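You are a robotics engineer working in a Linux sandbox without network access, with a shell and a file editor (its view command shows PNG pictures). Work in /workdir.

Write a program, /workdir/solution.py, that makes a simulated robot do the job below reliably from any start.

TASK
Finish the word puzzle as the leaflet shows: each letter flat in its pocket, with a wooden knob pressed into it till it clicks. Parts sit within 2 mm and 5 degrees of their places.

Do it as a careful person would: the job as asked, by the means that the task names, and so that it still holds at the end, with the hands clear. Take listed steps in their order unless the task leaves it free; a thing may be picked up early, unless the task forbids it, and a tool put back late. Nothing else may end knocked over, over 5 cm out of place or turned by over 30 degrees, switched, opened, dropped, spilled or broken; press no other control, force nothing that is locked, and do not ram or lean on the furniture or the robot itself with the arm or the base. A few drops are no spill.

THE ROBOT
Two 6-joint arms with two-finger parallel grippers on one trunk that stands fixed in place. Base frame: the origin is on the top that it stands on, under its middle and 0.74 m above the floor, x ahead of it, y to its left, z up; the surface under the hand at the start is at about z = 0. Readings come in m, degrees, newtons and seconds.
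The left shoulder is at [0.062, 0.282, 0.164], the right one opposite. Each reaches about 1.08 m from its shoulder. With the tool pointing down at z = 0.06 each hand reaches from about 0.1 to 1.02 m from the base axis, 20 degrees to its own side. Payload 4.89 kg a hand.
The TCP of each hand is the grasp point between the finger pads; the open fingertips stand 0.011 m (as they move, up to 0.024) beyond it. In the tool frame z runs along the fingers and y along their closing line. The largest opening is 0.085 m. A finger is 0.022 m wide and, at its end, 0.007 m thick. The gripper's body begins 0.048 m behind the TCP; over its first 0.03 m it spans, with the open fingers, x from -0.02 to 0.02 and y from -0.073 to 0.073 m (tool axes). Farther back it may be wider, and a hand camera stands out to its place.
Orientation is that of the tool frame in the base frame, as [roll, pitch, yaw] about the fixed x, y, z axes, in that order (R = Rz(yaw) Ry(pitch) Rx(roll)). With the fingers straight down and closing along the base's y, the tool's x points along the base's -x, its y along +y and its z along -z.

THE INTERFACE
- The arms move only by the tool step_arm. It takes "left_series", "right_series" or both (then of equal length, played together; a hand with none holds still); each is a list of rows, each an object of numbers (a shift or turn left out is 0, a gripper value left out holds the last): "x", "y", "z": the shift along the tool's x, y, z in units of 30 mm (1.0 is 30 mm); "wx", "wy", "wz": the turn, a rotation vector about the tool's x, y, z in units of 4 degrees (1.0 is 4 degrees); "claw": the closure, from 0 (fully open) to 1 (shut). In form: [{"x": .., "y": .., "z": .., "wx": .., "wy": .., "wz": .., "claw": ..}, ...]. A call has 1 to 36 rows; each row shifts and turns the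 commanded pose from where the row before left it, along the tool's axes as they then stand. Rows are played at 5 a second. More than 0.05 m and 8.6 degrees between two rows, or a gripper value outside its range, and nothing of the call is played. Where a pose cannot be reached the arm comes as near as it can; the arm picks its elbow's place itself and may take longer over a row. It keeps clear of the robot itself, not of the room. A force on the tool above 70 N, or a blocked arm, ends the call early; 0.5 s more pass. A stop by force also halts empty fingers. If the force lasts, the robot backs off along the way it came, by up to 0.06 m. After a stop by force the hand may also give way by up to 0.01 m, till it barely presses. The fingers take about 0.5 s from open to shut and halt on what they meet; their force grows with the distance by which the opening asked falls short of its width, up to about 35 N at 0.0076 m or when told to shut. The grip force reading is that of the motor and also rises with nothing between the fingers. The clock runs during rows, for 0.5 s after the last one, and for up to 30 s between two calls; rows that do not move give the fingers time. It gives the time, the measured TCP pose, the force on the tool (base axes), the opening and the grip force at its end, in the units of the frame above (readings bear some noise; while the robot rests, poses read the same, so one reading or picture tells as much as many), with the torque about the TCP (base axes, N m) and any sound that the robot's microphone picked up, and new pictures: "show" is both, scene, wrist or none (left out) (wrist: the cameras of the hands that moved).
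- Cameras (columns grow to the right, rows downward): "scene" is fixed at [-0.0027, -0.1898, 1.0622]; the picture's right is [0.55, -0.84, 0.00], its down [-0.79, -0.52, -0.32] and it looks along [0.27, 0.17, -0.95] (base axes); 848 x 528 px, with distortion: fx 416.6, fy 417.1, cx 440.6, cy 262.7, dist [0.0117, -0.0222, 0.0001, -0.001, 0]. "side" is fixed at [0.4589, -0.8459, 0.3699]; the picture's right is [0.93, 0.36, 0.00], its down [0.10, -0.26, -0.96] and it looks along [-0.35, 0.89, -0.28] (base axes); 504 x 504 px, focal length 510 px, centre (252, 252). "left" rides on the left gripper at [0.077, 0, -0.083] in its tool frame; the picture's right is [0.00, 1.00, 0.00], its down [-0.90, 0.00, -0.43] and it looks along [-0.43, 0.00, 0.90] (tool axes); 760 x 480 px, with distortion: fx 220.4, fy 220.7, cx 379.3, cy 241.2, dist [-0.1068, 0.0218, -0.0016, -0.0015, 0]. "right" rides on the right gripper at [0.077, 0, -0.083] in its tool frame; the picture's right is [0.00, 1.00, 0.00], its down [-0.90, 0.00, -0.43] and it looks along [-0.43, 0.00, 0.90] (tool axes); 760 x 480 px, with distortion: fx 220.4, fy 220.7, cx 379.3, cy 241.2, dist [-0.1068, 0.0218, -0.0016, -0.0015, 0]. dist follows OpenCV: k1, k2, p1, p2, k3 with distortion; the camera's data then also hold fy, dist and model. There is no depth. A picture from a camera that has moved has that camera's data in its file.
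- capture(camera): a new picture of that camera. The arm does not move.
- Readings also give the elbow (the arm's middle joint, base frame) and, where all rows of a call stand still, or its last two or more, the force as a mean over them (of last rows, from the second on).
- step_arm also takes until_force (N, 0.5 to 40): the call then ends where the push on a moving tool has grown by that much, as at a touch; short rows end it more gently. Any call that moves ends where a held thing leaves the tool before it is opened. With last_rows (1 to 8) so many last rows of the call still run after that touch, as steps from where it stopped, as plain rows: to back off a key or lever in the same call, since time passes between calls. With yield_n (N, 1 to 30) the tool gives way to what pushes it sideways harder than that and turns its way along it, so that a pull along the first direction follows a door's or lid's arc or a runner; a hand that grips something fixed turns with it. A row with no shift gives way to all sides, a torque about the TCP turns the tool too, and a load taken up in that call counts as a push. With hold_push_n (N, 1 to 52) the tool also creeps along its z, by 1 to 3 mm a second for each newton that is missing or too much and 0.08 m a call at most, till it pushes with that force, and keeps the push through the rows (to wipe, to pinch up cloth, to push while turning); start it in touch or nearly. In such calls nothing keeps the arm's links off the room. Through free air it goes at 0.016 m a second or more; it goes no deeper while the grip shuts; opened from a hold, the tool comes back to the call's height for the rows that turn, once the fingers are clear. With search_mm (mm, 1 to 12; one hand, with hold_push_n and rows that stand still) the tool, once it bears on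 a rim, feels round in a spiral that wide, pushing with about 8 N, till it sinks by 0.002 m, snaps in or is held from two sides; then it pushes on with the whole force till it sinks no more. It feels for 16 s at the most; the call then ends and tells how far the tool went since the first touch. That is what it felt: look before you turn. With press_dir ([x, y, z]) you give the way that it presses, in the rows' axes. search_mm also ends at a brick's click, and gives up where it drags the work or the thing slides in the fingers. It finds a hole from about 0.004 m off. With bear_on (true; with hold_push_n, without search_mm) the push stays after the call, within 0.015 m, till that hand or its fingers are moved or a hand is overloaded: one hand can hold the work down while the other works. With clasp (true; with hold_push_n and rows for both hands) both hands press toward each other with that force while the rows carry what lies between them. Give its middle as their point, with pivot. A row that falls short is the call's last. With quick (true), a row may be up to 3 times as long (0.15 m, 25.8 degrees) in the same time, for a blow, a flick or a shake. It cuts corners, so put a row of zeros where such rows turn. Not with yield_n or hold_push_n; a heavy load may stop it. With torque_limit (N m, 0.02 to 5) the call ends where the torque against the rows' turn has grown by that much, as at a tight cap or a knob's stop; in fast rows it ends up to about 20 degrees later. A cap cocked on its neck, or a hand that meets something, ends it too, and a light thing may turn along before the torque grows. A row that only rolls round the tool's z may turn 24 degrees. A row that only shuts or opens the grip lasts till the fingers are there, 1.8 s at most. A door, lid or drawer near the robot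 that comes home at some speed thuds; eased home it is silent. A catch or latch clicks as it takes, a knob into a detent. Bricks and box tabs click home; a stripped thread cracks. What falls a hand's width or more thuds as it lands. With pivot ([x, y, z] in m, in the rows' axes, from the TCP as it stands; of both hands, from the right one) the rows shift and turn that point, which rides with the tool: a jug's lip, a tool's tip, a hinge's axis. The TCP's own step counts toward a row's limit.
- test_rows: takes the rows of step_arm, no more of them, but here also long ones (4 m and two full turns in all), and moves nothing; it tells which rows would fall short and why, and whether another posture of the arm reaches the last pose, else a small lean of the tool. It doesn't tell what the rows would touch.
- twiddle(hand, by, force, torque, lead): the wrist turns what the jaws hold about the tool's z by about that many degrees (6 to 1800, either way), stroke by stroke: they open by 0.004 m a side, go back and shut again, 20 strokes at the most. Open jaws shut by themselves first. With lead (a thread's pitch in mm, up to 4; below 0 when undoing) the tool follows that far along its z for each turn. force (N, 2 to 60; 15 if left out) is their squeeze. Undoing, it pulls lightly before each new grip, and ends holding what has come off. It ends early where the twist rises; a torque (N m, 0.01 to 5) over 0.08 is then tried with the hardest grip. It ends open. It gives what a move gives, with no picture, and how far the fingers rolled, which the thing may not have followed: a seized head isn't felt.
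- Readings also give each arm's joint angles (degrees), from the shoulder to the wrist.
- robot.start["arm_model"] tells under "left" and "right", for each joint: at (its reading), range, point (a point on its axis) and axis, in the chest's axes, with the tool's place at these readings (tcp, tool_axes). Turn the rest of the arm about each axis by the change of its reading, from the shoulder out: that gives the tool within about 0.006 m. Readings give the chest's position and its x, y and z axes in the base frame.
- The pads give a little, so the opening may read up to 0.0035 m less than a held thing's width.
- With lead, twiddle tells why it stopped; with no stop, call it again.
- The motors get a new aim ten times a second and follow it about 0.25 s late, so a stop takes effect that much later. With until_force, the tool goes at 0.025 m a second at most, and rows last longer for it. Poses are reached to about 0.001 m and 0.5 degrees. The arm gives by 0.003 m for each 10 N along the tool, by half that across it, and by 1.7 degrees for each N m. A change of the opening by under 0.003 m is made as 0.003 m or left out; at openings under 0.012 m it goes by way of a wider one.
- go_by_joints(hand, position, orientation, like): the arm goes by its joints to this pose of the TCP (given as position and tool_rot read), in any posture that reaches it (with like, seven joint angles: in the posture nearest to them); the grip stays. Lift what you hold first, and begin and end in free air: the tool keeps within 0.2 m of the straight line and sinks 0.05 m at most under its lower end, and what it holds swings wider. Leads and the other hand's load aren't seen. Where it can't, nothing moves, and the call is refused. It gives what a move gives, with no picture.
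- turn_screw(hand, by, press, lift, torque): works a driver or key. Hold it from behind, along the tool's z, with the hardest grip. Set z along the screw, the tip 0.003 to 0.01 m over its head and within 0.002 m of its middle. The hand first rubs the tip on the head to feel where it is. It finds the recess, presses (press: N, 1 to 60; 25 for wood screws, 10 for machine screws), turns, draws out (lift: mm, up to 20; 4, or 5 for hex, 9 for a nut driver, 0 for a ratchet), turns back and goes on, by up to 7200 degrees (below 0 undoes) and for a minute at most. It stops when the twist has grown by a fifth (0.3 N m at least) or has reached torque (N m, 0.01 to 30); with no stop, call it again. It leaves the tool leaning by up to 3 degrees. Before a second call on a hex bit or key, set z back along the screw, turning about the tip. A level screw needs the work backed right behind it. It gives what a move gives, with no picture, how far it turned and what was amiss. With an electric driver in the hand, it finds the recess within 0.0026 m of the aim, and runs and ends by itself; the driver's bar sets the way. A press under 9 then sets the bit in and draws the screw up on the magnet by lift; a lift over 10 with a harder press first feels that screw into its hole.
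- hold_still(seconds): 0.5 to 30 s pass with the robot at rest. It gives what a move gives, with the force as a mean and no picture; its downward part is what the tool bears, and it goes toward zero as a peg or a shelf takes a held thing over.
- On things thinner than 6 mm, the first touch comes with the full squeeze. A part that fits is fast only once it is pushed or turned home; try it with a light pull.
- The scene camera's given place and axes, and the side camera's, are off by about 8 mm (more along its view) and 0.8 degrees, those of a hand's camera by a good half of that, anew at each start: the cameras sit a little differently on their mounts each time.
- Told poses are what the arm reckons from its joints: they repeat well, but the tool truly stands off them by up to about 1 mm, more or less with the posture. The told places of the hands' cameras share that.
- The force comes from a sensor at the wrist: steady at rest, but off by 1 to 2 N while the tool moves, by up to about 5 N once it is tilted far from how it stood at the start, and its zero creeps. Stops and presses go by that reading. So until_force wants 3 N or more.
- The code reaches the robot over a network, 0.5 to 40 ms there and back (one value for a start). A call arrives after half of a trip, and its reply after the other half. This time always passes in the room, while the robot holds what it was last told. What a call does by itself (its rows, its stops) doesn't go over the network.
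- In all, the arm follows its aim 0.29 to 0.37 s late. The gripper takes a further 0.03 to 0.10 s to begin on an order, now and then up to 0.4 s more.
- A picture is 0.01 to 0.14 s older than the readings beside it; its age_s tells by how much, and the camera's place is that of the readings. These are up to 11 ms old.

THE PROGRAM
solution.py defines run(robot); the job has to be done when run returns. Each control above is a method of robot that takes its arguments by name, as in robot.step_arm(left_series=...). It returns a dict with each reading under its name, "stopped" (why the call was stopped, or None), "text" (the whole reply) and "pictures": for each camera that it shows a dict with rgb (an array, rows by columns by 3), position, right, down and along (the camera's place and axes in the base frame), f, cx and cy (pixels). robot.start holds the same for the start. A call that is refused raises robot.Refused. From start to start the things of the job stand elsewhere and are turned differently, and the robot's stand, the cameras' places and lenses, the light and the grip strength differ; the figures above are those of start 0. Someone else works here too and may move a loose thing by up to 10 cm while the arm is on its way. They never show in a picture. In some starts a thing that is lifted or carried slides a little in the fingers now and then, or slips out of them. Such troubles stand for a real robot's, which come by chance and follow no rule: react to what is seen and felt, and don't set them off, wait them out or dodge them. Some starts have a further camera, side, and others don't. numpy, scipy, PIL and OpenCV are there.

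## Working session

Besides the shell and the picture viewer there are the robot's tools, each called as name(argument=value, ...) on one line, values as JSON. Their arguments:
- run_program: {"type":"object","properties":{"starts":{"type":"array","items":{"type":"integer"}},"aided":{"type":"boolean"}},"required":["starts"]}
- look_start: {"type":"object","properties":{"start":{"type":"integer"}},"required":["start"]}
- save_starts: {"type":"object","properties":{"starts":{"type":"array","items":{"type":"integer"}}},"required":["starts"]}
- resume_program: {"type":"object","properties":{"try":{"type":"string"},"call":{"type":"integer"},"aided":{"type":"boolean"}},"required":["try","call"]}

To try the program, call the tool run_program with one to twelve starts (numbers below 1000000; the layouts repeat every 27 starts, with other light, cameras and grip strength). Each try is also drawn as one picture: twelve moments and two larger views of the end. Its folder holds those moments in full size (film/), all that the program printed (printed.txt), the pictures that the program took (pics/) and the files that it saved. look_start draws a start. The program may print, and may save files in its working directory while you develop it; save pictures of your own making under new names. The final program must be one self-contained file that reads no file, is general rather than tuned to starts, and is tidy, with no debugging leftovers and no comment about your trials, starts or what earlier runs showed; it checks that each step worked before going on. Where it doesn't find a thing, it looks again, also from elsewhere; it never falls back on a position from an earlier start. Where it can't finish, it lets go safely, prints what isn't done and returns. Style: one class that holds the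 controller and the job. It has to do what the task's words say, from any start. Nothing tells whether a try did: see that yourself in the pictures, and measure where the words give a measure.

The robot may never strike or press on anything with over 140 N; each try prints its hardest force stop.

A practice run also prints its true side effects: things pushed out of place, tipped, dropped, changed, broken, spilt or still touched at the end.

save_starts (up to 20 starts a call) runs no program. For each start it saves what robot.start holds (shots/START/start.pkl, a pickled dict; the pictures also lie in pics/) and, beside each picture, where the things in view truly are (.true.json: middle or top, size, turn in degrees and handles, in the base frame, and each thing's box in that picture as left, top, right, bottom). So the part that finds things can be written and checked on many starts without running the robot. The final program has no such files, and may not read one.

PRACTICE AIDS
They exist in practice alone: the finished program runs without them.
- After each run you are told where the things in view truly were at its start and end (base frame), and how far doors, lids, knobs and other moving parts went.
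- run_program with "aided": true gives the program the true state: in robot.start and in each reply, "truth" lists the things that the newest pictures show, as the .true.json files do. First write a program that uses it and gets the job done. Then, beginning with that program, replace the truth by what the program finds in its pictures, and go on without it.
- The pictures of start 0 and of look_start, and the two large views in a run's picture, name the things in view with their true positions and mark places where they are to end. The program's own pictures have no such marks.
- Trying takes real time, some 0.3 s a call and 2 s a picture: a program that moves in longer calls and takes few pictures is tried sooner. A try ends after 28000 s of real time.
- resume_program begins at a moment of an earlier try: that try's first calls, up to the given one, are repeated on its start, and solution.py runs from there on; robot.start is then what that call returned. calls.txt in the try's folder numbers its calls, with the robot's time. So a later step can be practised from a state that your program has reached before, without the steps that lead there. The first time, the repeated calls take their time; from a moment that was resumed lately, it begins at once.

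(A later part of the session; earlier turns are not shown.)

```bash
cd /workdir && ls && wc -l src/*.py
```

```text
an1.py
boardavg.npy
body.py
build.py
c005.npy
cal.pkl
cal1.py
cal2.pkl
cal2.py
cal3.py
cands_0.pkl
cands_1.pkl
d1.py
d2.py
ds.py
dv.py
e1.py
e2.py
e3.py
e4.py
ed.py
fake.py
g1.py
gaps.py
kin.py
lay.py
lg.sh
log.txt
lv.py
mk.sh
mont.py
pics
pk.pkl
prof.pkl
pv.py
r1.txt
r2.txt
reg.py
runs
sets.py
shots
sm.sh
solution.py
src
src_bak1
src_bak2
src_bak3
start0
summ.py
t1.py
t10.py
t11.py
t2.py
t3.py
t4.py
t5.py
t6.py
t7.py
t8.py
t9.py
tg.py
u1.py
u10.py
u11.py
u12.py
u13.py
u14.py
u15.py
u16.py
u17.py
u18.py
u19.py
u2.py
u20.py
u21.py
u22.py
u23.py
u24.py
u25.py
u26.py
u3.py
u4.py
u5.py
u6.py
u7.py
u8.py
v
vc.py
x1.py
x2.py
x3.py
xlib.py
xp.py
  291 src/a_geom.py
  181 src/b_shapes.py
  248 src/c_camera.py
  137 src/d_find.py
  114 src/d_grips.py
   51 src/dev_collect.py
   22 src/dev_collect2.py
   81 src/dev_log.py
  202 src/e_motion.py
  454 src/f_job.py
 1781 total
```

```bash
cd /workdir && cat src/a_geom.py src/d_grips.py
```

```text
"""Finishes the PLAY word puzzle: each letter into its pocket, then a knob into it, as the leaflet orders."""
import itertools
from types import SimpleNamespace as Record

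import cv2
import numpy as np
from scipy.spatial.transform import Rotation

MM = 1e-3
UP = np.array([0.0, 0.0, 1.0])


def altered(record, **changes):
    return Record(**{**vars(record), **changes})


# ---------------------------------------------------------------- geometry (m, degrees; poses are 4 x 4)

def length(v):
    return np.linalg.norm(v, axis=-1)


def unit(v):
    return v / (length(v)[..., None] + 1e-12)


def dot(a, b):
    return np.sum(a * b, axis=-1)


def vec(*parts):
    return np.stack(np.broadcast_arrays(*parts), axis=-1).astype(float)


def grid(*axes):
    return vec(*np.meshgrid(*axes, indexing="ij")).reshape(-1, len(axes))


def wrap(angle):
    return (angle + 180.0) % 360.0 - 180.0


def heading(azimuth, dip=0.0):
    """Unit vector of an azimuth and a dip below the horizontal."""
    a, d = np.radians(azimuth), np.radians(dip)
    return vec(np.cos(a) * np.cos(d), np.sin(a) * np.cos(d), -np.sin(d))


def azimuth_of(v):
    return np.degrees(np.arctan2(v[..., 1], v[..., 0]))


def frame(origin, azimuth=0.0, dip=0.0):
    """Pose whose x has that azimuth and dip, and whose y is level."""
    return from_axes(origin, heading(azimuth, dip), heading(azimuth, dip - 90.0))


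def tool_frame(origin, azimuth, lean=0.0):
    """Tool pose with the camera toward an azimuth; a positive lean points the fingers that way too."""
    return from_axes(origin, heading(azimuth, -lean), heading(azimuth, 90.0 - lean))


def from_axes(origin, x, z):
    origin, x, z = np.broadcast_arrays(origin, x, z)
    pose = np.zeros(x.shape[:-1] + (4, 4))
    pose[..., :3, :] = np.stack([x, np.cross(z, x), z, origin], -1)
    pose[..., 3, 3] = 1.0
    return pose


def from_twist(twist):
    """Pose of a shift and a rotation vector."""
    turn = Rotation.from_rotvec(twist[3:], degrees=True).as_matrix()
    return from_axes(twist[:3], turn[:, 0], turn[:, 2])


def to_twist(pose):
    return np.r_[place(pose), Rotation.from_matrix(pose[:3, :3]).as_rotvec(degrees=True)]


def place(pose):
    return pose[..., :3, 3]


def yaw(pose):
    return azimuth_of(pose[..., :3, 0])


def dip_of(pose):
    return -np.degrees(np.arcsin(np.clip(pose[..., 2, 0], -1, 1)))


def shifted(pose, shift):
    return frame(shift) @ pose


def carried(pose, points):
    """Points (n, 3) given in a pose's own axes, in the axes that the pose is given in."""
    return points @ np.swapaxes(pose[..., :3, :3], -1, -2) + place(pose)[..., None, :]


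inverse = np.linalg.inv


def segment_gap(a0, a1, b0, b1):
    """Least distance between the segments a0-a1 and b0-b1."""
    u, v, w = a1 - a0, b1 - b0, a0 - b0
    uu, vv, uv, uw, vw = dot(u, u) + 1e-12, dot(v, v) + 1e-12, dot(u, v), dot(u, w), dot(v, w)
    s = np.clip((uv * vw - vv * uw) / (uu * vv - uv * uv + 1e-14), 0, 1)
    t = np.clip((uv * s + vw) / vv, 0, 1)
    s = np.clip((uv * t - uw) / uu, 0, 1)
    return length(w + s[..., None] * u - t[..., None] * v)


def sample(image, pixels, method=cv2.INTER_LINEAR):
    """An image's values at pixels (..., 2), given as (column, row)."""
    flat = np.float32(pixels).reshape(-1, 2)
    rows = np.resize(flat, (len(flat) // 256 + 1, 256, 2))
    values = cv2.remap(image, rows, None, method, borderMode=cv2.BORDER_REPLICATE)
    return values.reshape(-1, *image.shape[2:])[:len(flat)].reshape(pixels.shape[:-1] + image.shape[2:])


def signed_distance(mask):
    """By how many pixels each pixel lies outside a mask."""
    return cv2.distanceTransform(1 - mask, cv2.DIST_L2, 5) - cv2.distanceTransform(mask, cv2.DIST_L2, 5)


def outline_gap(shape, points):
    """How far outside a flat shape's outline points lie, given in its own axes."""
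    return sample(shape.distance, points[..., 1::-1] / MM + len(shape.distance) // 2)


def solid(pose, half, rounding=0.0, shape=None):
    """A box of those half sizes, grown by a rounding; with a shape, only what lies within its outline."""
    return Record(pose=pose, half=np.array(half, float), rounding=rounding, shape=shape)


def solid_gap(points, solids, reach=0.05):
    """Distance of points (..., 3) from the nearest solid, negative inside; exact up to the reach."""
    flat = points.reshape(-1, 3)
    gap = np.full(len(flat), reach)
    for body in solids:
        local = (flat - place(body.pose)) @ body.pose[:3, :3]
        out = np.abs(local) - body.half
        near = np.flatnonzero(np.maximum(np.maximum(out[:, 0], out[:, 1]), out[:, 2]) < body.rounding + reach)
        out = out[near] if body.shape is None else vec(outline_gap(body.shape, local[near]), out[near, 2])
        gap[near] = np.minimum(gap[near], length(np.maximum(out, 0)) + np.minimum(out.max(-1), 0) - body.rounding)
    return gap.reshape(points.shape[:-1])


def ground(points, solids, inset=0.0):
    """Height of the table, or of the flat things on it, under points."""
    height = np.zeros(points.shape[:-1])
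    for body in solids:
        if body.shape is not None:
            over = outline_gap(body.shape, carried(inverse(body.pose), points)) < -inset
            height = np.maximum(height, over * (place(body.pose)[2] + body.half[2]))
    return height


# ---------------------------------------------------------------- the robot

MIRROR = {"right": np.array([1.0, 1.0, 1.0]), "left": np.array([1.0, -1.0, 1.0])}
OTHER = {"right": "left", "left": "right"}
SHOULDER = np.array([0.06, -0.42, 0.164])
JOINT_LOW = np.array([-167.0, -92.0, 10.0, -62.0, 14.0, -171.0])
JOINT_HIGH = np.array([167.0, 109.0, 156.0, 269.0, 166.0, 171.0])
DRAWN_IN = np.array([0.0, -35.0, 100.0, 65.0, 90.0, 0.0])
PARKED = np.array([-165.0, -10.0, 90.0, 80.0, 90.0, 0.0])
FULL_OPENING = 0.0852
PAD_HALF_WIDTH = 0.011
CAMERA = np.array([0.077, 0.0, -0.083])
# The camera mast's foot, plate and pole, and the arms' flared feet, as capsules: both ends and a radius.
STAND = np.array([[-0.015, 0, 0, -0.015, 0, 0.05, 0.05],
                  [-0.11, 0.014, 0.11, 0.054, 0.014, 0.11, 0.014], [-0.11, -0.014, 0.11, 0.054, -0.014, 0.11, 0.014],
                  [-0.02, 0, 0.11, -0.2, 0, 1.05, 0.03],
                  [0.06, 0.42, -0.02, 0.06, 0.42, 0.01, 0.083], [0.06, -0.42, -0.02, 0.06, -0.42, 0.01, 0.083]])
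STAND = Record(a=STAND[:, :3], b=STAND[:, 3:6], radius=STAND[:, 6])
MARGINS = np.array([22, 22, 18, 6, 6, 5, 5]) * MM
JOINT_COST = np.array([0.02, 0.02, 0.02, 0.01, 0.01, 0.01])
HOVER = 0.05
TABLE = solid(frame(-UP), [2.0, 2.0, 1.0])
TRAVEL_FLOOR = solid(frame(-UP), [2.0, 2.0, 1.043])
UNSURVEYED = solid(frame(vec(0.7, 0, 0)), [0.3, 1.0, 0.28])


def fingertip(opening):
    """How far the fingertips stand beyond the TCP."""
    return np.sqrt(0.0575 ** 2 - (opening / 2 - 0.0055) ** 2) - 0.033


def arm_chain(hand, q):
    """Points and directions along an arm for joint angles q (..., 6), in the base frame."""
    _, q2, q3, q4, q5, q6 = np.moveaxis(np.radians(q), -1, 0)[..., None]
    out, side = heading(q[..., 0]), heading(q[..., 0] + 90.0)
    upper = np.sin(q2) * out + np.cos(q2) * UP
    fore = np.sin(q2 + q3) * out + np.cos(q2 + q3) * UP
    link = np.cos(q2 + q3 - q4) * out - np.sin(q2 + q3 - q4) * UP
    z = np.cross(side, link) * np.sin(q5) + side * np.cos(q5)
    x = -link * np.cos(q6) - np.cross(z, link) * np.sin(q6)
    elbow = SHOULDER + 0.425 * upper
    wrist = elbow + 0.392 * fore
    tcp = wrist + 0.134 * side + 0.1 * link + 0.242 * z
    m = MIRROR[hand]
    return Record(shoulder=SHOULDER * m + 0 * out, elbow=elbow * m, wrist=wrist * m, side=side * m, upper=upper * m,
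                  link=link * m, tool=from_axes(tcp * m, x * m, z * m))


def joints_for(hand, tool):
    """Joint angles (..., 6) for tool poses, with the elbow up; NaN where out of reach or range."""
    m = MIRROR[hand]
    x, z = tool[..., :3, 0] * m, tool[..., :3, 2] * m
    w = place(tool) * m - 0.242 * z - SHOULDER
    with np.errstate(invalid="ignore", divide="ignore"):
        q1 = azimuth_of(w) - np.degrees(np.arcsin(0.134 / np.hypot(w[..., 0], w[..., 1])))
        out, side = heading(q1), heading(q1 + 90.0)
        link = unit(np.cross(z, side))
        w = w - 0.1 * link
        reach, rise = dot(w, out), w[..., 2]
        q3 = np.arccos((reach ** 2 + rise ** 2 - 0.425 ** 2 - 0.392 ** 2) / (2 * 0.425 * 0.392))
        q2 = np.arctan2(reach, rise) - np.arctan2(0.392 * np.sin(q3), 0.425 + 0.392 * np.cos(q3))
        q4 = q2 + q3 - np.arctan2(-link[..., 2], dot(link, out))
        q6 = np.arctan2(-dot(x, np.cross(z, link)), -dot(x, link))
        q = np.degrees(vec(np.radians(q1), q2, q3, q4, np.arccos(dot(z, side)), q6))
        q[..., 3] = wrap(q[..., 3] - 104.0) + 104.0
        return np.where(np.all((q >= JOINT_LOW) & (q <= JOINT_HIGH), -1, keepdims=True), q, np.nan)


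def arm_capsules(hand, q, opening):
    """An arm as capsules: foot, shoulder, upper arm, elbow, forearm, two wrist links, then the hand's parts."""
    c = arm_chain(hand, q)
    bend = c.wrist + 0.134 * c.side
    half = opening / 2

    def tool(*point):
        return carried(c.tool, vec(*point)[..., None, :])[..., 0, :]

    parts = [(c.shoulder - 0.12 * UP, c.shoulder + 0.019 * UP, 0.062),
             (c.shoulder + 0.038 * c.side, c.shoulder + 0.158 * c.side, 0.06),
             (c.shoulder + 0.138 * c.side, c.shoulder + 0.138 * c.side + 0.4 * c.upper, 0.05),
             (c.elbow + 0.027 * c.side, c.elbow + 0.147 * c.side, 0.055),
             (c.elbow + 0.007 * c.side, c.wrist + 0.007 * c.side, 0.038),
             (c.wrist - 0.013 * c.side, c.wrist + 0.127 * c.side, 0.04),
             (bend - 0.01 * c.link, bend + 0.11 * c.link, 0.04),
             (tool(0, 0, -0.262), tool(0, 0, -0.1), 0.04),
             (tool(0.082, -0.006, -0.094), tool(0.082, 0.006, -0.094), 0.024),
             (tool(-0.04, 0, -0.11), tool(-0.04, 0, -0.083), 0.016),
             (tool(0, -0.036 - 0.4 * half, -0.062), tool(0, 0.036 + 0.4 * half, -0.062), 0.021),
             (tool(0, -0.02 - 0.7 * half, -0.045), tool(0, -0.004 - half, -0.015), 0.016),
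             (tool(0, 0.02 + 0.7 * half, -0.045), tool(0, 0.004 + half, -0.015), 0.016)]
    return Record(a=np.stack([a for a, _, _ in parts], -2), b=np.stack([b for _, b, _ in parts], -2),
                  radius=np.array([radius for _, _, radius in parts]), tool=c.tool)


def capsule_gap(one, some, other, others):
    """Least gap between some capsules of one body and some of another."""
    gaps = segment_gap(one.a[..., some, None, :], one.b[..., some, None, :],
                       other.a[..., None, others, :], other.b[..., None, others, :])
    return (gaps - one.radius[some, None] - other.radius[others]).min((-1, -2))


def finger_points(opening):
    """Points over the inner and outer faces of both fingers, in the tool's axes."""
    x, back, outer, side = grid(np.linspace(-1, 1, 5) * PAD_HALF_WIDTH, np.array([0, 5, 11, 19, 30]) * MM,
                                [0, 1], [-1, 1]).T
    opening = np.asarray(opening)[..., None]
    return vec(x, side * (opening / 2 + outer * (0.0072 + 0.15 * back)), fingertip(opening) - back)


def clearance(hand, q, opening, solids, other_q=PARKED):
    """Room to spare for an arm in the postures q (n, 6); negative where it comes too near to anything."""
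    arm, other = arm_capsules(hand, q, opening), arm_capsules(OTHER[hand], other_q, FULL_OPENING)
    balls = np.linspace(arm.a[:, 4:11], arm.b[:, 4:11], 5, axis=2)
    return np.min([capsule_gap(arm, np.s_[5:], arm, np.s_[:3]) - 0.036,
                   capsule_gap(arm, np.s_[8:], arm, np.s_[3:5]) - 0.02,
                   capsule_gap(arm, np.s_[2:], other, np.s_[:]) - 0.036,
                   capsule_gap(arm, np.s_[4:], STAND, np.s_[:]) - 0.007,
                   (solid_gap(balls, solids + [TABLE], 0.07) - (arm.radius[4:11] + MARGINS)[:, None]).min((1, 2)),
                   solid_gap(carried(arm.tool, finger_points(opening)) + MM * UP, solids).min(1) - 1.2 * MM], 0)


def room(hand, tools, opening, solids, lifts=(0.0, 0.012, HOVER)):
    """The least clearance on the way straight down to tool poses (n, 4, 4); negative too where out of reach."""
    spare, opening = np.ones(len(tools)), np.broadcast_to(opening, len(tools))
    for lift in lifts:
        q = joints_for(hand, shifted(tools, lift * UP))
        spare[np.isnan(q[:, 0])] = -1.0
        free = spare > 0
        if free.any():
            spare[free] = np.minimum(spare[free], clearance(hand, q[free], opening[free], solids))
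    return spare


# ---------------------------------------------------------------- grips and plans

# Where the fingers take a letter: x and y of the middle between them, their closing direction, the width, a cost.
LETTER_GRIPS = {"P": [(14.9, 7.9, 0, 45.3, 0), (20.5, 7.9, 90, 49.25, 1), (1, 0, 90, 65, 2), (0, -26, 0, 15.5, 4)],
                "L": [(0, -3, 0, 15.5, 0), (0, 10, 0, 15.5, 2), (21, -24.75, 90, 15.5, 3), (1, 0, 90, 65, 2)],
                "A": [(3.14, -17.29, -22.84, 53.9, 0), (-3.14, -17.29, 22.84, 53.9, 0), (0, -24.75, 0, 57.2, 3),
                      (10.4, 0, 112.84, 69.2, 2), (-10.4, 0, 67.16, 69.2, 2)],
                "Y": [(0, -17, 0, 15.5, 0), (0, 24.75, 0, 51.2, 3), (8.9, 0, 70.2, 68.1, 2), (-8.9, 0, -70.2, 68.1, 2)]}
# The same along a lying knob, by head, neck or end to end: x, the closing direction against its axis, width, cost.
KNOB_GRIPS = [(0, 90, 15, 0), (0, 70, 15, 2), (0, 110, 15, 2), (0, 50, 15, 4), (0, 130, 15, 4), (12, 90, 12, 2),
              (9, 0, 28.3, 3), (9, 12, 28.3, 5), (9, -12, 28.3, 5)]


def pinches(pose, contact, closing, width, cost, leans, acrosses, depths, least):
    """Grips on a thing at a pose, the pads' lowest corner going so deep below a point of contact given in its axes.

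    The contact lies across from the pads' middle, and at least so far within their edges.
    """
    side, lean, across, depth, spare = grid([-90, 90], leans, np.array(acrosses) * MM, np.array(depths) * MM,
                                            np.array([12, 7, 4]) * MM).T
    point = carried(pose, contact[None] * MM)[0]
    depth = np.minimum(depth, point[2] - MM)
    back = (depth - (PAD_HALF_WIDTH + np.sign(lean) * across) * np.sin(np.radians(np.abs(lean)))) / np.cos(np.radians(lean))
    hold = np.minimum(back, PAD_HALF_WIDTH - np.abs(across))
    tools = tool_frame(point, closing + side, lean) @ frame(vec(-across, 0, back - fingertip(width * MM)))
    cost = cost + np.abs(lean) / 25 + 4 * ramp(hold, 5 * MM, 0) + np.abs(across) / 0.01 + 2 * ramp(spare, 0.012, 0.004)
    grips = Record(tool=tools, held=inverse(tools) @ pose, width=width * MM + 0 * spare, opening=width * MM + spare, cost=cost)
    return chosen(grips, hold >= least * MM)


def chosen(grips, which):
    return Record(**{key: values[which] for key, values in vars(grips).items()})


def joined(sets):
    return Record(**{key: np.concatenate([vars(grips)[key] for grips in sets]) for key in vars(sets[0])})


def grips_on(thing, for_setting=False):
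    """All the ways to take a thing; for setting it, only those that show a letter's top, or leave a knob's peg free."""
    pose = thing.pose
    if thing.name in WORD:
        leans = [0, 15, -15, 30] + [-30, 42, -42] * (not for_setting)
        return joined([pinches(pose, vec(x, y, 9.5), yaw(pose) + closing, width, cost, leans, [0, 4.5, -4.5, 7.5, -7.5],
                               [4.5, 3], 2.5) for x, y, closing, width, cost in LETTER_GRIPS[thing.name]])
    if for_setting:
        grips = pinches(pose, vec(0, 0, 0), yaw(pose) + 90, 15, 0, [38, 45, 52, 58], [-6.4], [6.4], 3.0)
        grips.cost += np.abs(np.degrees(np.arccos(grips.held[:, 2, 0])) - 31) / 5
        return chosen(grips, grips.held[:, 2, 0] > 0.5)
    options = ([0, 20, -20, 40, -40, 52, -52], [0, 4, -4, 7.5, -7.5], [6, 4, 2.5, 1.5, 0.8], 0.7)
    if abs(dip_of(pose)) > 65:
        rolls = [pose @ from_twist(vec(0, 0, 0, roll, 0, 0)) for roll in range(0, 360, 30)]
        x, width = (0, 15) if dip_of(pose) > 0 else (12, 12)
        grips = joined([pinches(roll, vec(x, 0, 0), azimuth_of(roll[:3, 1]), width, 0, *options) for roll in rolls])
    else:
        grips = joined([pinches(pose, vec(x, 0, 0), yaw(pose) + closing, width, cost, *options)
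                        for x, closing, width, cost in KNOB_GRIPS if closing == 90 or abs(dip_of(pose)) < 30])
    return chosen(grips, (frame(0 * UP, 0, LYING_DIP) @ inverse(grips.held))[:, 2, 2] < -0.55)


def tightness(spare):
    return 5 * ramp(spare, 3 * MM, 0)


def free_grips(hand, thing, others, for_setting=False):
    """The grips that a hand can come down to and close, past the other things, cheapest first."""
    grips = grips_on(thing, for_setting)
    grips = chosen(grips, room(hand, grips.tool, grips.width, others, [0.0]) > 0)
    spare = room(hand, grips.tool, grips.opening, others + solids_of(thing))
    grips.cost = grips.cost + tightness(spare) + 1e3 * (spare <= 0)
    return chosen(grips, np.argsort(grips.cost)[:min((spare > 0).sum(), 300)])


def delivery(hand, grips, goals, goal_costs, others):
    """The cheapest (grip, number of a goal) by which a hand can set a thing down at one of these poses, or None."""
    tools = (goals @ inverse(grips.held)[:, None]).reshape(-1, 4, 4)
    grip, goal = np.divmod(np.arange(len(tools)), len(goals))
    cost = grips.cost[grip] + goal_costs[goal] + np.abs(joints_for(hand, tools) - joints_for(hand, grips.tool)[grip]) @ JOINT_COST
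    order = np.argsort(cost)[:np.isfinite(cost).sum()]
    for start in range(0, min(len(order), 6000), 300):
        batch = order[start:start + 300]
        spare = room(hand, shifted(tools[batch], 6 * MM * UP), grips.opening[grip[batch]], others, [0.0, HOVER - 6 * MM])
        if (spare > 0).any():
            cheapest = batch[np.argmin(cost[batch] + tightness(spare) + 1e3 * (spare <= 0))]
            return chosen(grips, grip[cheapest]), goal[cheapest]
    return None


def drag(hand, knob, others):
    """(tool, stroke) by which the shut fingertips, set on a knob's head, roll it toward open table; or None."""
    azimuth, turn, ahead = grid(np.arange(0, 360, 15), [0, 180], np.array([-5.5, -2, 2, 6]) * MM).T
    way, head = heading(azimuth), place(knob.pose)
    tools = tool_frame(head + HEAD_RADIUS * UP - ahead[:, None] * way, azimuth + turn) @ frame(-fingertip(0.0) * UP)
    strokes = 2 * (ahead[:, None] + 0.01) * way
    gain = solid_gap(head + 0.01 * way, others) - solid_gap(head, others) + 0.1 * ahead
    free = np.minimum(room(hand, tools, 0.0, others), room(hand, shifted(tools, strokes), 0.0, others)) > 0
    index = np.argmax(gain + free)
    return (tools[index], strokes[index]) if free[index] and gain[index] > 0 else None


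def spare_places(thing, others):
    """Poses on bare table for a thing to wait at, and their costs."""
    spots = grid(np.arange(0.14, 0.5, 0.03), np.arange(-0.3, 0.31, 0.03), [0])
    rims = spots[:, None] + (0.02 if thing.name == "knob" else 0.04) * heading(np.arange(0, 360, 30)) + 5 * MM * UP
    gaps, way = solid_gap(rims, others).min(1), length(spots - middle(thing))
    costs = way / 0.15 + 6 * ramp(gaps, 0.05, 0.015) + 5 * ramp(spots[:, 0], 0.22, 0.1) + 5 * (way < 0.04)
    some = [i for i in np.argsort(costs) if gaps[i] > 0.015][:12]
    number, angle = grid(some, np.arange(0, 360, 30)).T
    number = number.astype(int)
    if thing.name == "knob":
        return frame(spots[number] + HEAD_RADIUS * UP - 7 * MM * heading(angle), angle, LYING_DIP), costs[number]
    return frame(spots[number], angle) @ frame(-points_of(thing.name).mean(0) * [1, 1, 0]), costs[number]
```

```bash
cd /workdir && cat src/e_motion.py
```

```text
# ---------------------------------------------------------------- the job

TOUCH = 5.0
PRESS_FORCES = (8, 14, 19, 24, 28, 35, 42, 50)
# Where a peg feels for its hole, in turn; x is the hand camera's line of sight, along which it tells least.
PECKS = np.array(sorted(grid(range(-3, 4), range(-2, 3)) @ [[1.6, 0, 0], [0.8, 1.4, 0]] * MM,
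                        key=lambda offset: length(offset * [0.7, 1, 0]))[:21])
SQUEEZE = 0.012
MOST_STEPS = 150
MOST_SETBACKS = 12
SEAT = np.array([2.5 * MM, 2.5 * MM, 2 * MM, 2.5, 2.5, 4.0])
SURVEY = [(0.2, -0.17, 0.41, 12), (0.2, 0.08, 0.41, 12), (0.2, 0.31, 0.41, 12),
          (0.3, 0.31, 0.44, -30), (0.33, 0.08, 0.46, -30), (0.3, -0.17, 0.44, -30)]
BOARD_VIEWS = [(180, 0.06, 0.16, 0), (180, -0.06, 0.16, 0), (90, -0.03, 0.2, 0), (0, 0.0, 0.19, 20), (-60, 0.03, 0.2, 0)]


class WordPuzzle:
    """The controller and the job."""

    def __init__(self, robot):
        self.robot = robot
        self.readings = dict(robot.start)
        self.hand = "right"
        self.aim = {hand: self.tool(hand) for hand in MIRROR}
        self.opening = dict.fromkeys(MIRROR, FULL_OPENING)
        self.cameras = {hand: Record(correction=np.eye(4), white=None, board=None) for hand in MIRROR}
        self.held = None
        self.load = np.empty((0, 3))
        self.furniture = []
        self.flats = {}
        self.knobs = []
        self.fixed = {}
        self.clicked = False
        self.focus = np.zeros(3)
        self.troubles = []
        self.setbacks = 0
        self.random = np.random.default_rng(0)

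    # ------------------------------------------------------------ readings and plain moves

    def tool(self, hand=None):
        hand = hand or self.hand
        axes = Rotation.from_euler("xyz", self.readings[f"{hand}_tool_rot"], degrees=True).as_matrix()
        return from_axes(np.array(self.readings[f"{hand}_position"]), axes[:, 0], axes[:, 2])

    def joints(self, hand=None):
        return np.delete(self.readings[f"{hand or self.hand}_joint angles"], 2)

    def width(self):
        return self.readings[f"{self.hand}_opening"]

    def send(self, rows, **options):
        reply = self.robot.step_arm(**{f"{self.hand}_series": rows}, **options)
        self.readings.update(reply)
        self.clicked |= "snap" in str(reply.get("heard"))
        return reply

    def rows_along(self, path, stride=0.045):
        rows, pose = [], self.aim[self.hand]
        for goal in path:
            twist = to_twist(inverse(pose) @ goal)
            count = int(max(length(twist[:3]) / stride, length(twist[3:]) / 8.2)) + 1
            shift, turn = twist[:3] / count, twist[3:] / count
            for _ in range(count):
                rows.append(dict(zip(("x", "y", "z", "wx", "wy", "wz"), np.r_[shift / 0.03, turn / 4].tolist())))
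                shift = Rotation.from_rotvec(-turn, degrees=True).apply(shift)
            pose = goal
        return rows

    def play(self, path, stride=0.045, **options):
        """Runs the tool through poses; tells whether it came to the last one."""
        rows = self.rows_along(path, stride) + [{}, {}]
        rows[0]["claw"] = 1 - self.opening[self.hand] / FULL_OPENING
        stopped = any(self.send(rows[i:i + 36], **options)["stopped"] for i in range(0, len(rows), 36))
        error = to_twist(inverse(path[-1]) @ self.tool())
        astray = length(error[:3]) / (1.5 * MM) + length(error[3:]) / 2.0
        self.aim[self.hand] = self.tool() if stopped or astray > 1 else path[-1]
        return not stopped and astray < 5

    def settle(self, goal):
        """Takes out what a move left over."""
        for _ in range(3):
            error = to_twist(inverse(goal) @ self.tool())
            if length(error[:3]) < 0.4 * MM and length(error[3:]) < 0.3:
                return
            self.aim[self.hand] = self.tool()
            self.play([goal])

    def set_opening(self, opening):
        self.opening[self.hand] = opening
        self.send([{"claw": 1 - opening / FULL_OPENING}])

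    # ------------------------------------------------------------ keeping clear

    def travel_clearance(self, q):
        """Room to spare in postures for moving about, which keeps above all the small things."""
        opening, solids = max(self.opening[self.hand], self.width()), (self.furniture or [UNSURVEYED]) + [TRAVEL_FLOOR]
        load = solid_gap(carried(arm_chain(self.hand, q).tool, self.load), solids).min(1, initial=1.0) - 2 * MM
        return np.minimum(clearance(self.hand, q, opening, solids, self.joints(OTHER[self.hand])), load)

    def route(self, goal):
        """Tool poses of a free way to a posture: straight by the joints, else over the top, else round about."""
        ends = np.array([self.joints(), goal])
        least = min(self.travel_clearance(ends).min(), 0) - MM
        tools = arm_chain(self.hand, ends).tool
        raised = [joints_for(self.hand, shifted(tools, np.maximum(level - place(tools)[:, 2:], 0) * UP))
                  for level in (0.0, 0.09, 0.13, 0.2, 0.3)]
        raised = [np.where(np.isnan(pair), ends, pair) for pair in raised]
        spread = np.array([25.0, 20.0, 25.0, 25.0, 15.0, 50.0])
        detours = (np.insert(pair, 1, pair.mean(0) + self.random.normal(size=6) * spread * (0.3 + i / 200), 0)
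                   for i, pair in zip(range(300), itertools.cycle(raised)))
        for way in itertools.chain(raised, detours):
            way = np.vstack([ends[0], np.clip(way, JOINT_LOW, JOINT_HIGH), ends[1]])
            q = np.concatenate(np.linspace(way[:-1], way[1:], 40, axis=1))
            tools = arm_chain(self.hand, q).tool
            turns = Rotation.from_matrix(tools[:, :3, :3])
            rows = np.cumsum(np.r_[0, np.maximum(length(np.diff(place(tools), axis=0)) / 0.042,
                                                 np.degrees((turns[:-1].inv() * turns[1:]).magnitude()) / 7.8)])
            marks = np.linspace(0, rows[-1], 2 * int(rows[-1]) + 3)
            q = vec(*(np.interp(marks, rows, column) for column in q.T))
            if self.travel_clearance(q).min() >= least:
                return arm_chain(self.hand, q[2::2]).tool
        return None

    def travel(self, goal):
        """Moves through free air to a posture; tells whether it got there."""
        path = self.route(goal)
        return path is not None and self.play(path)

    def rise(self, level=HOVER):
        """Straight up, till the fingers and what they hold are above the small things."""
        for _ in range(3):
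            lift = level - carried(self.tool(), np.r_[finger_points(self.width()), self.load])[:, 2].min()
            if lift < 3 * MM:
                return
            self.play([shifted(self.aim[self.hand], lift * UP)], stride=0.02)

    def lower(self, goal):
        """Gently down to a pose or to a touch; gives how far above that pose the tool has stopped."""
        last = np.inf
        while True:
            arrived = self.play([goal], stride=0.005, until_force=TOUCH)
            short = place(self.tool())[2] - place(goal)[2]
            if arrived or last - short < MM:
                return short
            last = short

    def park(self):
        if np.abs(self.joints() - PARKED).max() > 5:
            drawn_in = np.r_[min(self.joints()[0], 0.0), DRAWN_IN[1:]]
            if not (self.travel(drawn_in) and self.travel(PARKED)):
                raise RuntimeError(f"the {self.hand} arm cannot get out of the way")

    def take_turn(self, hand):
        """One arm works while the other is parked behind its shoulder."""
        if hand != self.hand:
            self.park()
            self.hand = hand
            if np.abs(self.joints() - PARKED).max() <= 5:
                self.travel(DRAWN_IN)

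    def go_to_any(self, tools, cost):
        """Travels to the cheapest of these tool poses that the arm can get to; gives its number, or None."""
        q = joints_for(self.hand, tools)
        cost = cost + np.abs(q - self.joints()) @ JOINT_COST
        order = np.argsort(cost)[:np.isfinite(cost).sum()]
        batches = (order[start:start + 100] for start in range(0, len(order), 100))
        free = (index for batch in batches for index in batch[self.travel_clearance(q[batch]) > MM])
        return next((index for index in itertools.islice(free, 0, 40, 8) if self.travel(q[index])), None)

    # ------------------------------------------------------------ looking

    def picture(self):
        """A picture without what the hand itself hides."""
        view = make_view(self.robot.capture(camera=self.hand)["pictures"][self.hand], self.camera)
        return cover(view, [carried(self.tool(), piece) for piece in hand_pieces(self.width())])

    def table_view(self, view):
        """A picture just taken, without the robot, the furniture and the knobs that are done."""
        pieces = capsule_pieces(STAND, np.s_[:]) + [piece for body in self.furniture for piece in solid_pieces(body)]
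        for hand in MIRROR:
            pieces += capsule_pieces(arm_capsules(hand, self.joints(hand), FULL_OPENING), np.s_[:5])
        return cover(view, pieces + [carried(knob.pose, 1.15 * KNOB_POINTS) for knob in self.fixed.values()])

    def look_at(self, target, height, azimuths=np.arange(0, 360, 15), leans=(0, -20, 20, 40), apart_from=()):
        """A picture of a point from about that high above it, taken away from earlier views; None if none can be."""
        ring, bearing, lift, azimuth, lean = grid([0.03, 0.07, 0.13, 0.2], np.arange(0, 360, 45), [0, 0.035, 0.09],
                                                  azimuths, leans).T
        eyes = target + ring[:, None] * heading(bearing) + (height + lift)[:, None] * UP
        tools = tool_frame(eyes, azimuth, lean) @ frame(-CAMERA)
        sight = (unit(target - eyes)[:, None] @ tools[:, :3, :3])[:, 0]
        above_fingers = np.degrees(np.arctan2(sight[:, 0], sight[:, 2]))
        usable = (np.abs(above_fingers + 5) < 22) & (np.abs(sight[:, 1]) < 0.55)
        cost = (ring + lift) / 0.03 + np.abs(lean) / 40 + 3 * ramp(above_fingers, 0, 17)
        for body in (STAND, arm_capsules(OTHER[self.hand], self.joints(OTHER[self.hand]), FULL_OPENING)):
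            cost += 20 * ramp((segment_gap(eyes[:, None], target, body.a, body.b) - body.radius).min(1), 0.03, 0.0)
        for view in apart_from:
            usable &= length(eyes - place(view.told)) > 0.05
        self.opening[self.hand] = FULL_OPENING
        return None if self.go_to_any(tools[usable], cost[usable]) is None else self.table_view(self.picture())
```

```bash
cd /workdir && sed -n 1,250p src/f_job.py
```

```text
    def close_views(self, target, count=3, height=0.135):
        views = []
        for _ in range(count):
            views += filter(None, [self.look_at(target + self.random.normal(size=3) * 4 * MM, height, apart_from=views)])
        return views

    def wide_views(self, again=False):
        """Pictures of the whole table: from set places at first, from nearer and elsewhere when looking again."""
        if again:
            targets = grid([0.1, 0.36], [-0.2, 0.03, 0.26, 0.47], [0]) + self.random.normal(size=(8, 3)) * [0.03, 0.03, 0]
            return list(filter(None, (self.look_at(target, 0.3) for target in targets)))
        tools = [tool_frame(vec(x, y, z), 180, lean) @ frame(-CAMERA) for x, y, z, lean in SURVEY]
        return [self.table_view(self.picture()) for tool in tools if self.travel(joints_for(self.hand, tool))]

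    # ------------------------------------------------------------ knowing what lies where

    @property
    def camera(self):
        return self.cameras[self.hand]

    @property
    def to_do(self):
        return [name for name in WORD if name not in self.fixed]

    def things(self):
        return [*self.flats.values(), *self.knobs, *self.fixed.values()]

    def level_solids(self, without=None):
        return ([flat_solid(name, self.camera.board) for name in ("board", "base", "stops")]
                + [flat_solid(flat.name, flat.pose) for flat in self.flats.values() if flat is not without])

    def solids(self, without=None):
        knobs = [knob for knob in self.things() if knob.name == "knob" and knob is not without]
        return self.furniture + self.level_solids(without) + [body for knob in knobs for body in solids_of(knob)]

    def board_only(self, view):
        """A view without the parts that hide some of the board."""
        return cover(view, [carried(thing.pose, points_of(thing.name)) for thing in self.things()])

    def calibrate(self, board):
        """Fits the board's pose and the camera's mounting together, to pictures of the board from all round."""
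        views = [self.look_at(place(board) + [0, aside, 0], height, azimuth + np.arange(-30, 31, 15), [lean])
                 for azimuth, aside, height, lean in BOARD_VIEWS]
        views = list(filter(None, views))
        views += self.close_views(place(board), len(BOARD_VIEWS) - len(views), 0.18)
        if self.camera.white is None:
            self.camera.white = table_tint(views, plane(place(board), 0.25, 5 * MM))
        masked, self.camera.correction = [self.board_only(view) for view in views], np.eye(4)
        if not self.flats:
            board = find_flat(masked[:1], SHAPES["board"], place(board), 0.17, 2.5 * MM, 4)[1]
        for count in range(1, len(masked) + 1):
            board = fit(masked[:count], SHAPES["board"], board, FLAT, (8, 5, 3, 2), calibrate=True)
        board = fit(masked, SHAPES["board"], board, FLAT, (2, 1.5, 1.5), calibrate=True)
        self.camera.board = board if agreement(masked, SHAPES["board"], board) > 0.7 else None
        return views

    def survey(self):
        """Finds the board, the furniture and all the parts."""
        table = vec(0.25, 0.1, 0)
        for attempt in range(4):
            views = self.wide_views(again=attempt > 0)
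            self.camera.white = table_tint(views, plane(table, (0.25, 0.4), 5 * MM))
            score, board = find_flat(views, SHAPES["board"], table, (0.3, 0.45), 4 * MM, 6)
            near_views = self.calibrate(board) if score > 0.4 else []
            if self.camera.board is not None:
                self.furniture = find_furniture(views, self.camera.board)
                pieces = [piece for body in self.furniture for piece in solid_pieces(body)]
                self.scan([cover(view, pieces) for view in views + near_views])
                return
        raise RuntimeError("the board is not to be found")

    def scan(self, views):
        """Notes the letters, the block and whatever may be a knob, anywhere on the table."""
        centre = place(self.camera.board) + [0.03, 0, 0]
        for name in (*WORD, "block"):
            if name not in self.flats:
                score, pose = find_flat(views, SHAPES[name], centre, 0.25 if name == "block" else (0.34, 0.52), 3 * MM, 6)
                if score > 0.2:
                    self.flats[name] = part(name, pose)
        for strength, spot in knob_spots(self.knob_views(views), self.level_solids(), centre, (0.34, 0.52), 2 * MM):
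            self.suspect_knob(spot, strength)

    def suspect_knob(self, spot, rank):
        if all(length((spot - middle(knob))[:2]) > 0.02 for knob in self.knobs) and self.in_the_open(spot):
            self.knobs.append(part("knob", frame(spot - [7 * MM, 0, 0]), rank))

    def in_the_open(self, point):
        return min(solid_gap(point, self.furniture) - 8 * MM, (segment_gap(point, point, STAND.a, STAND.b) - STAND.radius).min()) > 0

    def knob_views(self, views):
        return [with_backdrop(view, self.camera.board, self.flats.values()) for view in views]

    def follow_board(self, views):
        """The board has a little play between its stops."""
        self.camera.board = fit([self.board_only(view) for view in views], SHAPES["board"], self.camera.board, BOARD_PLAY)

    def inspect(self, centre):
        """Looks closely at the things round a point; those that are not there any more are forgotten."""
        def near(thing, reach=0.04):
            return length((middle(thing) - centre)[:2]) < reach

        views = self.close_views(centre)
        if not views:
            self.knobs = [knob for knob in self.knobs if not near(knob, 0.01)]
            raise RuntimeError("no picture can be taken of a part")
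        if ground(centre[None], self.level_solids()[:3]).any():
            self.follow_board(views)
        flats = [flat for flat in self.flats.values() if near(flat, 0.11) and flat.name not in self.fixed]
        for flat in flats:
            score, pose = find_part(views, flat, self.camera.board, self.level_solids(flat))
            if score > 0.45 and (near(flat) or not flat.seated):
                flat.pose = pose
                flat.fresh, flat.seated = near(flat), self.in_pocket(flat)
            elif near(flat, 0.02):
                del self.flats[flat.name]
        views = self.knob_views(views)
        standing = [fit_standing_knob(views, flat) for flat in flats if flat.name in WORD and flat.fresh and near(flat)]
        standing = [pose for score, pose in standing if score > 0.6]
        views = [cover(view, [carried(pose, 1.15 * KNOB_POINTS) for pose in standing]) for view in views]
        found = [part("knob", pose) for pose in standing + find_knobs(views, self.level_solids(), centre, 0.065)
                 if self.in_the_open(middle(part("knob", pose)))]
        for knob in found:
            knob.fresh = near(knob)
        self.knobs = found + [knob for knob in self.knobs if not near(knob, 0.04)
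                              and all(length(middle(knob) - middle(new)) > 0.015 for new in found)]

    def in_pocket(self, flat):
        return flat.name in WORD and (np.abs(to_twist(inverse(self.camera.board @ POCKET[flat.name]) @ flat.pose)) < SEAT).all()

    def perched(self, knob):
        """Whether a knob lies on the board or on another thing, and not on the table alone."""
        under = ground(carried(knob.pose, vec([0, 9, 20], 0, 0) * MM), self.level_solids(), MM)
        return under.max() > 0 or (knob.rank == 1 and abs(dip_of(knob.pose) - LYING_DIP) > 9)

    # ------------------------------------------------------------ planning

    def homes(self, thing):
        """The poses in which a thing is to end; a knob's peg is at the mouth of the next hole."""
        if thing.name in WORD:
            return (self.camera.board @ POCKET[thing.name])[None]
        letter = self.flats.get(self.to_do[0])
        pose = letter.pose if letter and letter.seated else self.camera.board @ POCKET[self.to_do[0]]
        return frame(hole_of(part(self.to_do[0], pose)) + PEG_TIP * UP, np.arange(0, 360, 15), 90)

    def varied_grips(self, hand, thing, others, for_setting=False):
        """The free grips on a thing; the more setbacks there have been, the less the cheapest one is preferred."""
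        grips = free_grips(hand, thing, others, for_setting)
        return altered(grips, cost=grips.cost + self.random.random(len(grips.cost)) * 2.5 * max(self.setbacks - 1, 0))

    def way_home(self, thing, others):
        """(grip, goal) by which the right hand can bring a thing straight to its place, or None."""
        goals = self.homes(thing)
        costs = self.random.random(len(goals)) * self.setbacks
        way = delivery("right", self.varied_grips("right", thing, others, for_setting=True), goals, costs, others)
        return way and (way[0], goals[way[1]])

    def way_aside(self, hand, thing, others):
        """(grip, goal) by which a hand can lay a thing on bare table, best where it has a way home from; or None."""
        grips = self.varied_grips(hand, thing, others)
        goals, costs = spare_places(thing, others)
        first = way = delivery(hand, grips, goals, costs, others)
        for _ in range(30):
            if way is None or self.way_home(altered(thing, pose=goals[way[1]]), others):
                break
            costs[(np.abs(wrap(yaw(goals) - yaw(goals[way[1]]))) < 1) & (length(place(goals) - place(goals[way[1]])) < 0.1)] = np.nan
            way = delivery(hand, grips, goals, costs, others)
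        way = way or first
        return way and (way[0], goals[way[1]])

    # ------------------------------------------------------------ handling

    def hover_over(self, tool):
        if not self.travel(joints_for(self.hand, shifted(tool, HOVER * UP))):
            raise RuntimeError("the arm did not get where it was going")

    def approach(self, tool, height):
        """Down to a little over a pose, and exactly there."""
        over = shifted(tool, height * UP)
        if not self.play([over], stride=0.012, until_force=3 * TOUCH):
            raise RuntimeError("the hand was held up on its way down")
        self.settle(over)

    def come_down_to(self, thing, tool, opening):
        """Checks from above that a thing is still there and brings the tool near; gives the tool pose as it has to be."""
        for other in self.things():
            other.fresh = False
        self.opening[self.hand] = opening
        self.hover_over(tool)
        views, shape = self.knob_views([self.picture()]), SHAPES[thing.name]
        pose = fit(views, shape, thing.pose, NEAR_LYING if thing.name == "knob" else NEAR_FLAT, (3, 2, 1.5))
        shift = (middle(altered(thing, pose=pose)) - middle(thing)) * [1, 1, 0]
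        if agreement(views, shape, pose) < 0.45 or length(shift) > 3 * MM or length(to_twist(inverse(pose) @ thing.pose)[3:]) > 8:
            raise RuntimeError("a part is not where it was")
        thing.pose = shifted(thing.pose, shift)
        self.approach(shifted(tool, shift), 0.02)
        return shifted(tool, shift)

    def take(self, thing, grip):
        """Grips a thing and lifts it."""
        short = self.lower(self.come_down_to(thing, grip.tool, grip.opening))
        if short > 2.5 * MM:
            raise RuntimeError("the fingers came down on something")
        if self.readings["stopped"]:
            self.play([shifted(self.tool(), 0.8 * MM * UP)])
        self.set_opening(grip.width - SQUEEZE if grip.width > 2 * SQUEEZE else 0.0)
        self.held = Record(thing=thing, grip=grip, source=self.tool(), pose=inverse(self.tool()) @ thing.pose)
        self.held.pose[1, 3] = grip.held[1, 3]
        self.load, self.clicked = carried(self.held.pose, points_of(thing.name)), False
        if abs(self.width() - grip.width) > 4.5 * MM:
            raise RuntimeError("the grip is not the one planned")
        self.rise()
        self.check_grip()

    def gripping(self):
        return self.width() > self.opening[self.hand] + 5 * MM

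    def check_grip(self):
        if not self.gripping():
            raise RuntimeError("a part has slipped out")

    def roll_clear(self, knob, tool, stroke):
        """Rolls a knob a little way under the shut fingertips, away from what it lies against."""
        if not MM < self.lower(shifted(self.come_down_to(knob, tool, 0.0), -3 * MM * UP)) < 5 * MM:
            raise RuntimeError("the fingers did not come down on the knob")
        pressing = shifted(self.tool(), -1.2 * MM * UP)
        self.play([pressing, shifted(pressing, stroke)], stride=0.002)
        knob.pose = shifted(knob.pose, stroke / 2)
        self.rise()

    def look_in_hand(self):
        """Measures how the held thing sits in the fingers; gives the picture."""
        self.check_grip()
        held, view = self.held, self.picture()
        views = [with_backdrop(view, self.camera.board, [flat for flat in self.flats.values() if flat is not held.thing])]
        shape = altered(SHAPES[held.thing.name], lifted=True)
        freedom = HELD_KNOB if held.thing.name == "knob" else HELD_LETTER
        near = fit(views, shape, self.tool() @ held.pose, freedom, (3, 2, 1.5, 1.5))
        far = fit(views, shape, self.tool() @ held.pose, 6 * freedom, (8, 6, 4, 3, 2, 1.5, 1.5))
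        score, held.thing.pose = best([(agreement(views, shape, near), near), (agreement(views, shape, far) - 0.08, far)])
        held.pose = inverse(self.tool()) @ held.thing.pose
        if score < 0.35:
            raise RuntimeError("a part has shifted in the fingers")
        return view

    def let_go(self):
        thing = self.held.thing
        thing.pose = self.tool() @ self.held.pose
        thing.pose = shifted(thing.pose, min(0.04 - middle(thing)[2], 0.0) * UP)
        self.set_opening(min(max(self.held.grip.opening, self.width() + 4 * MM), FULL_OPENING))
```

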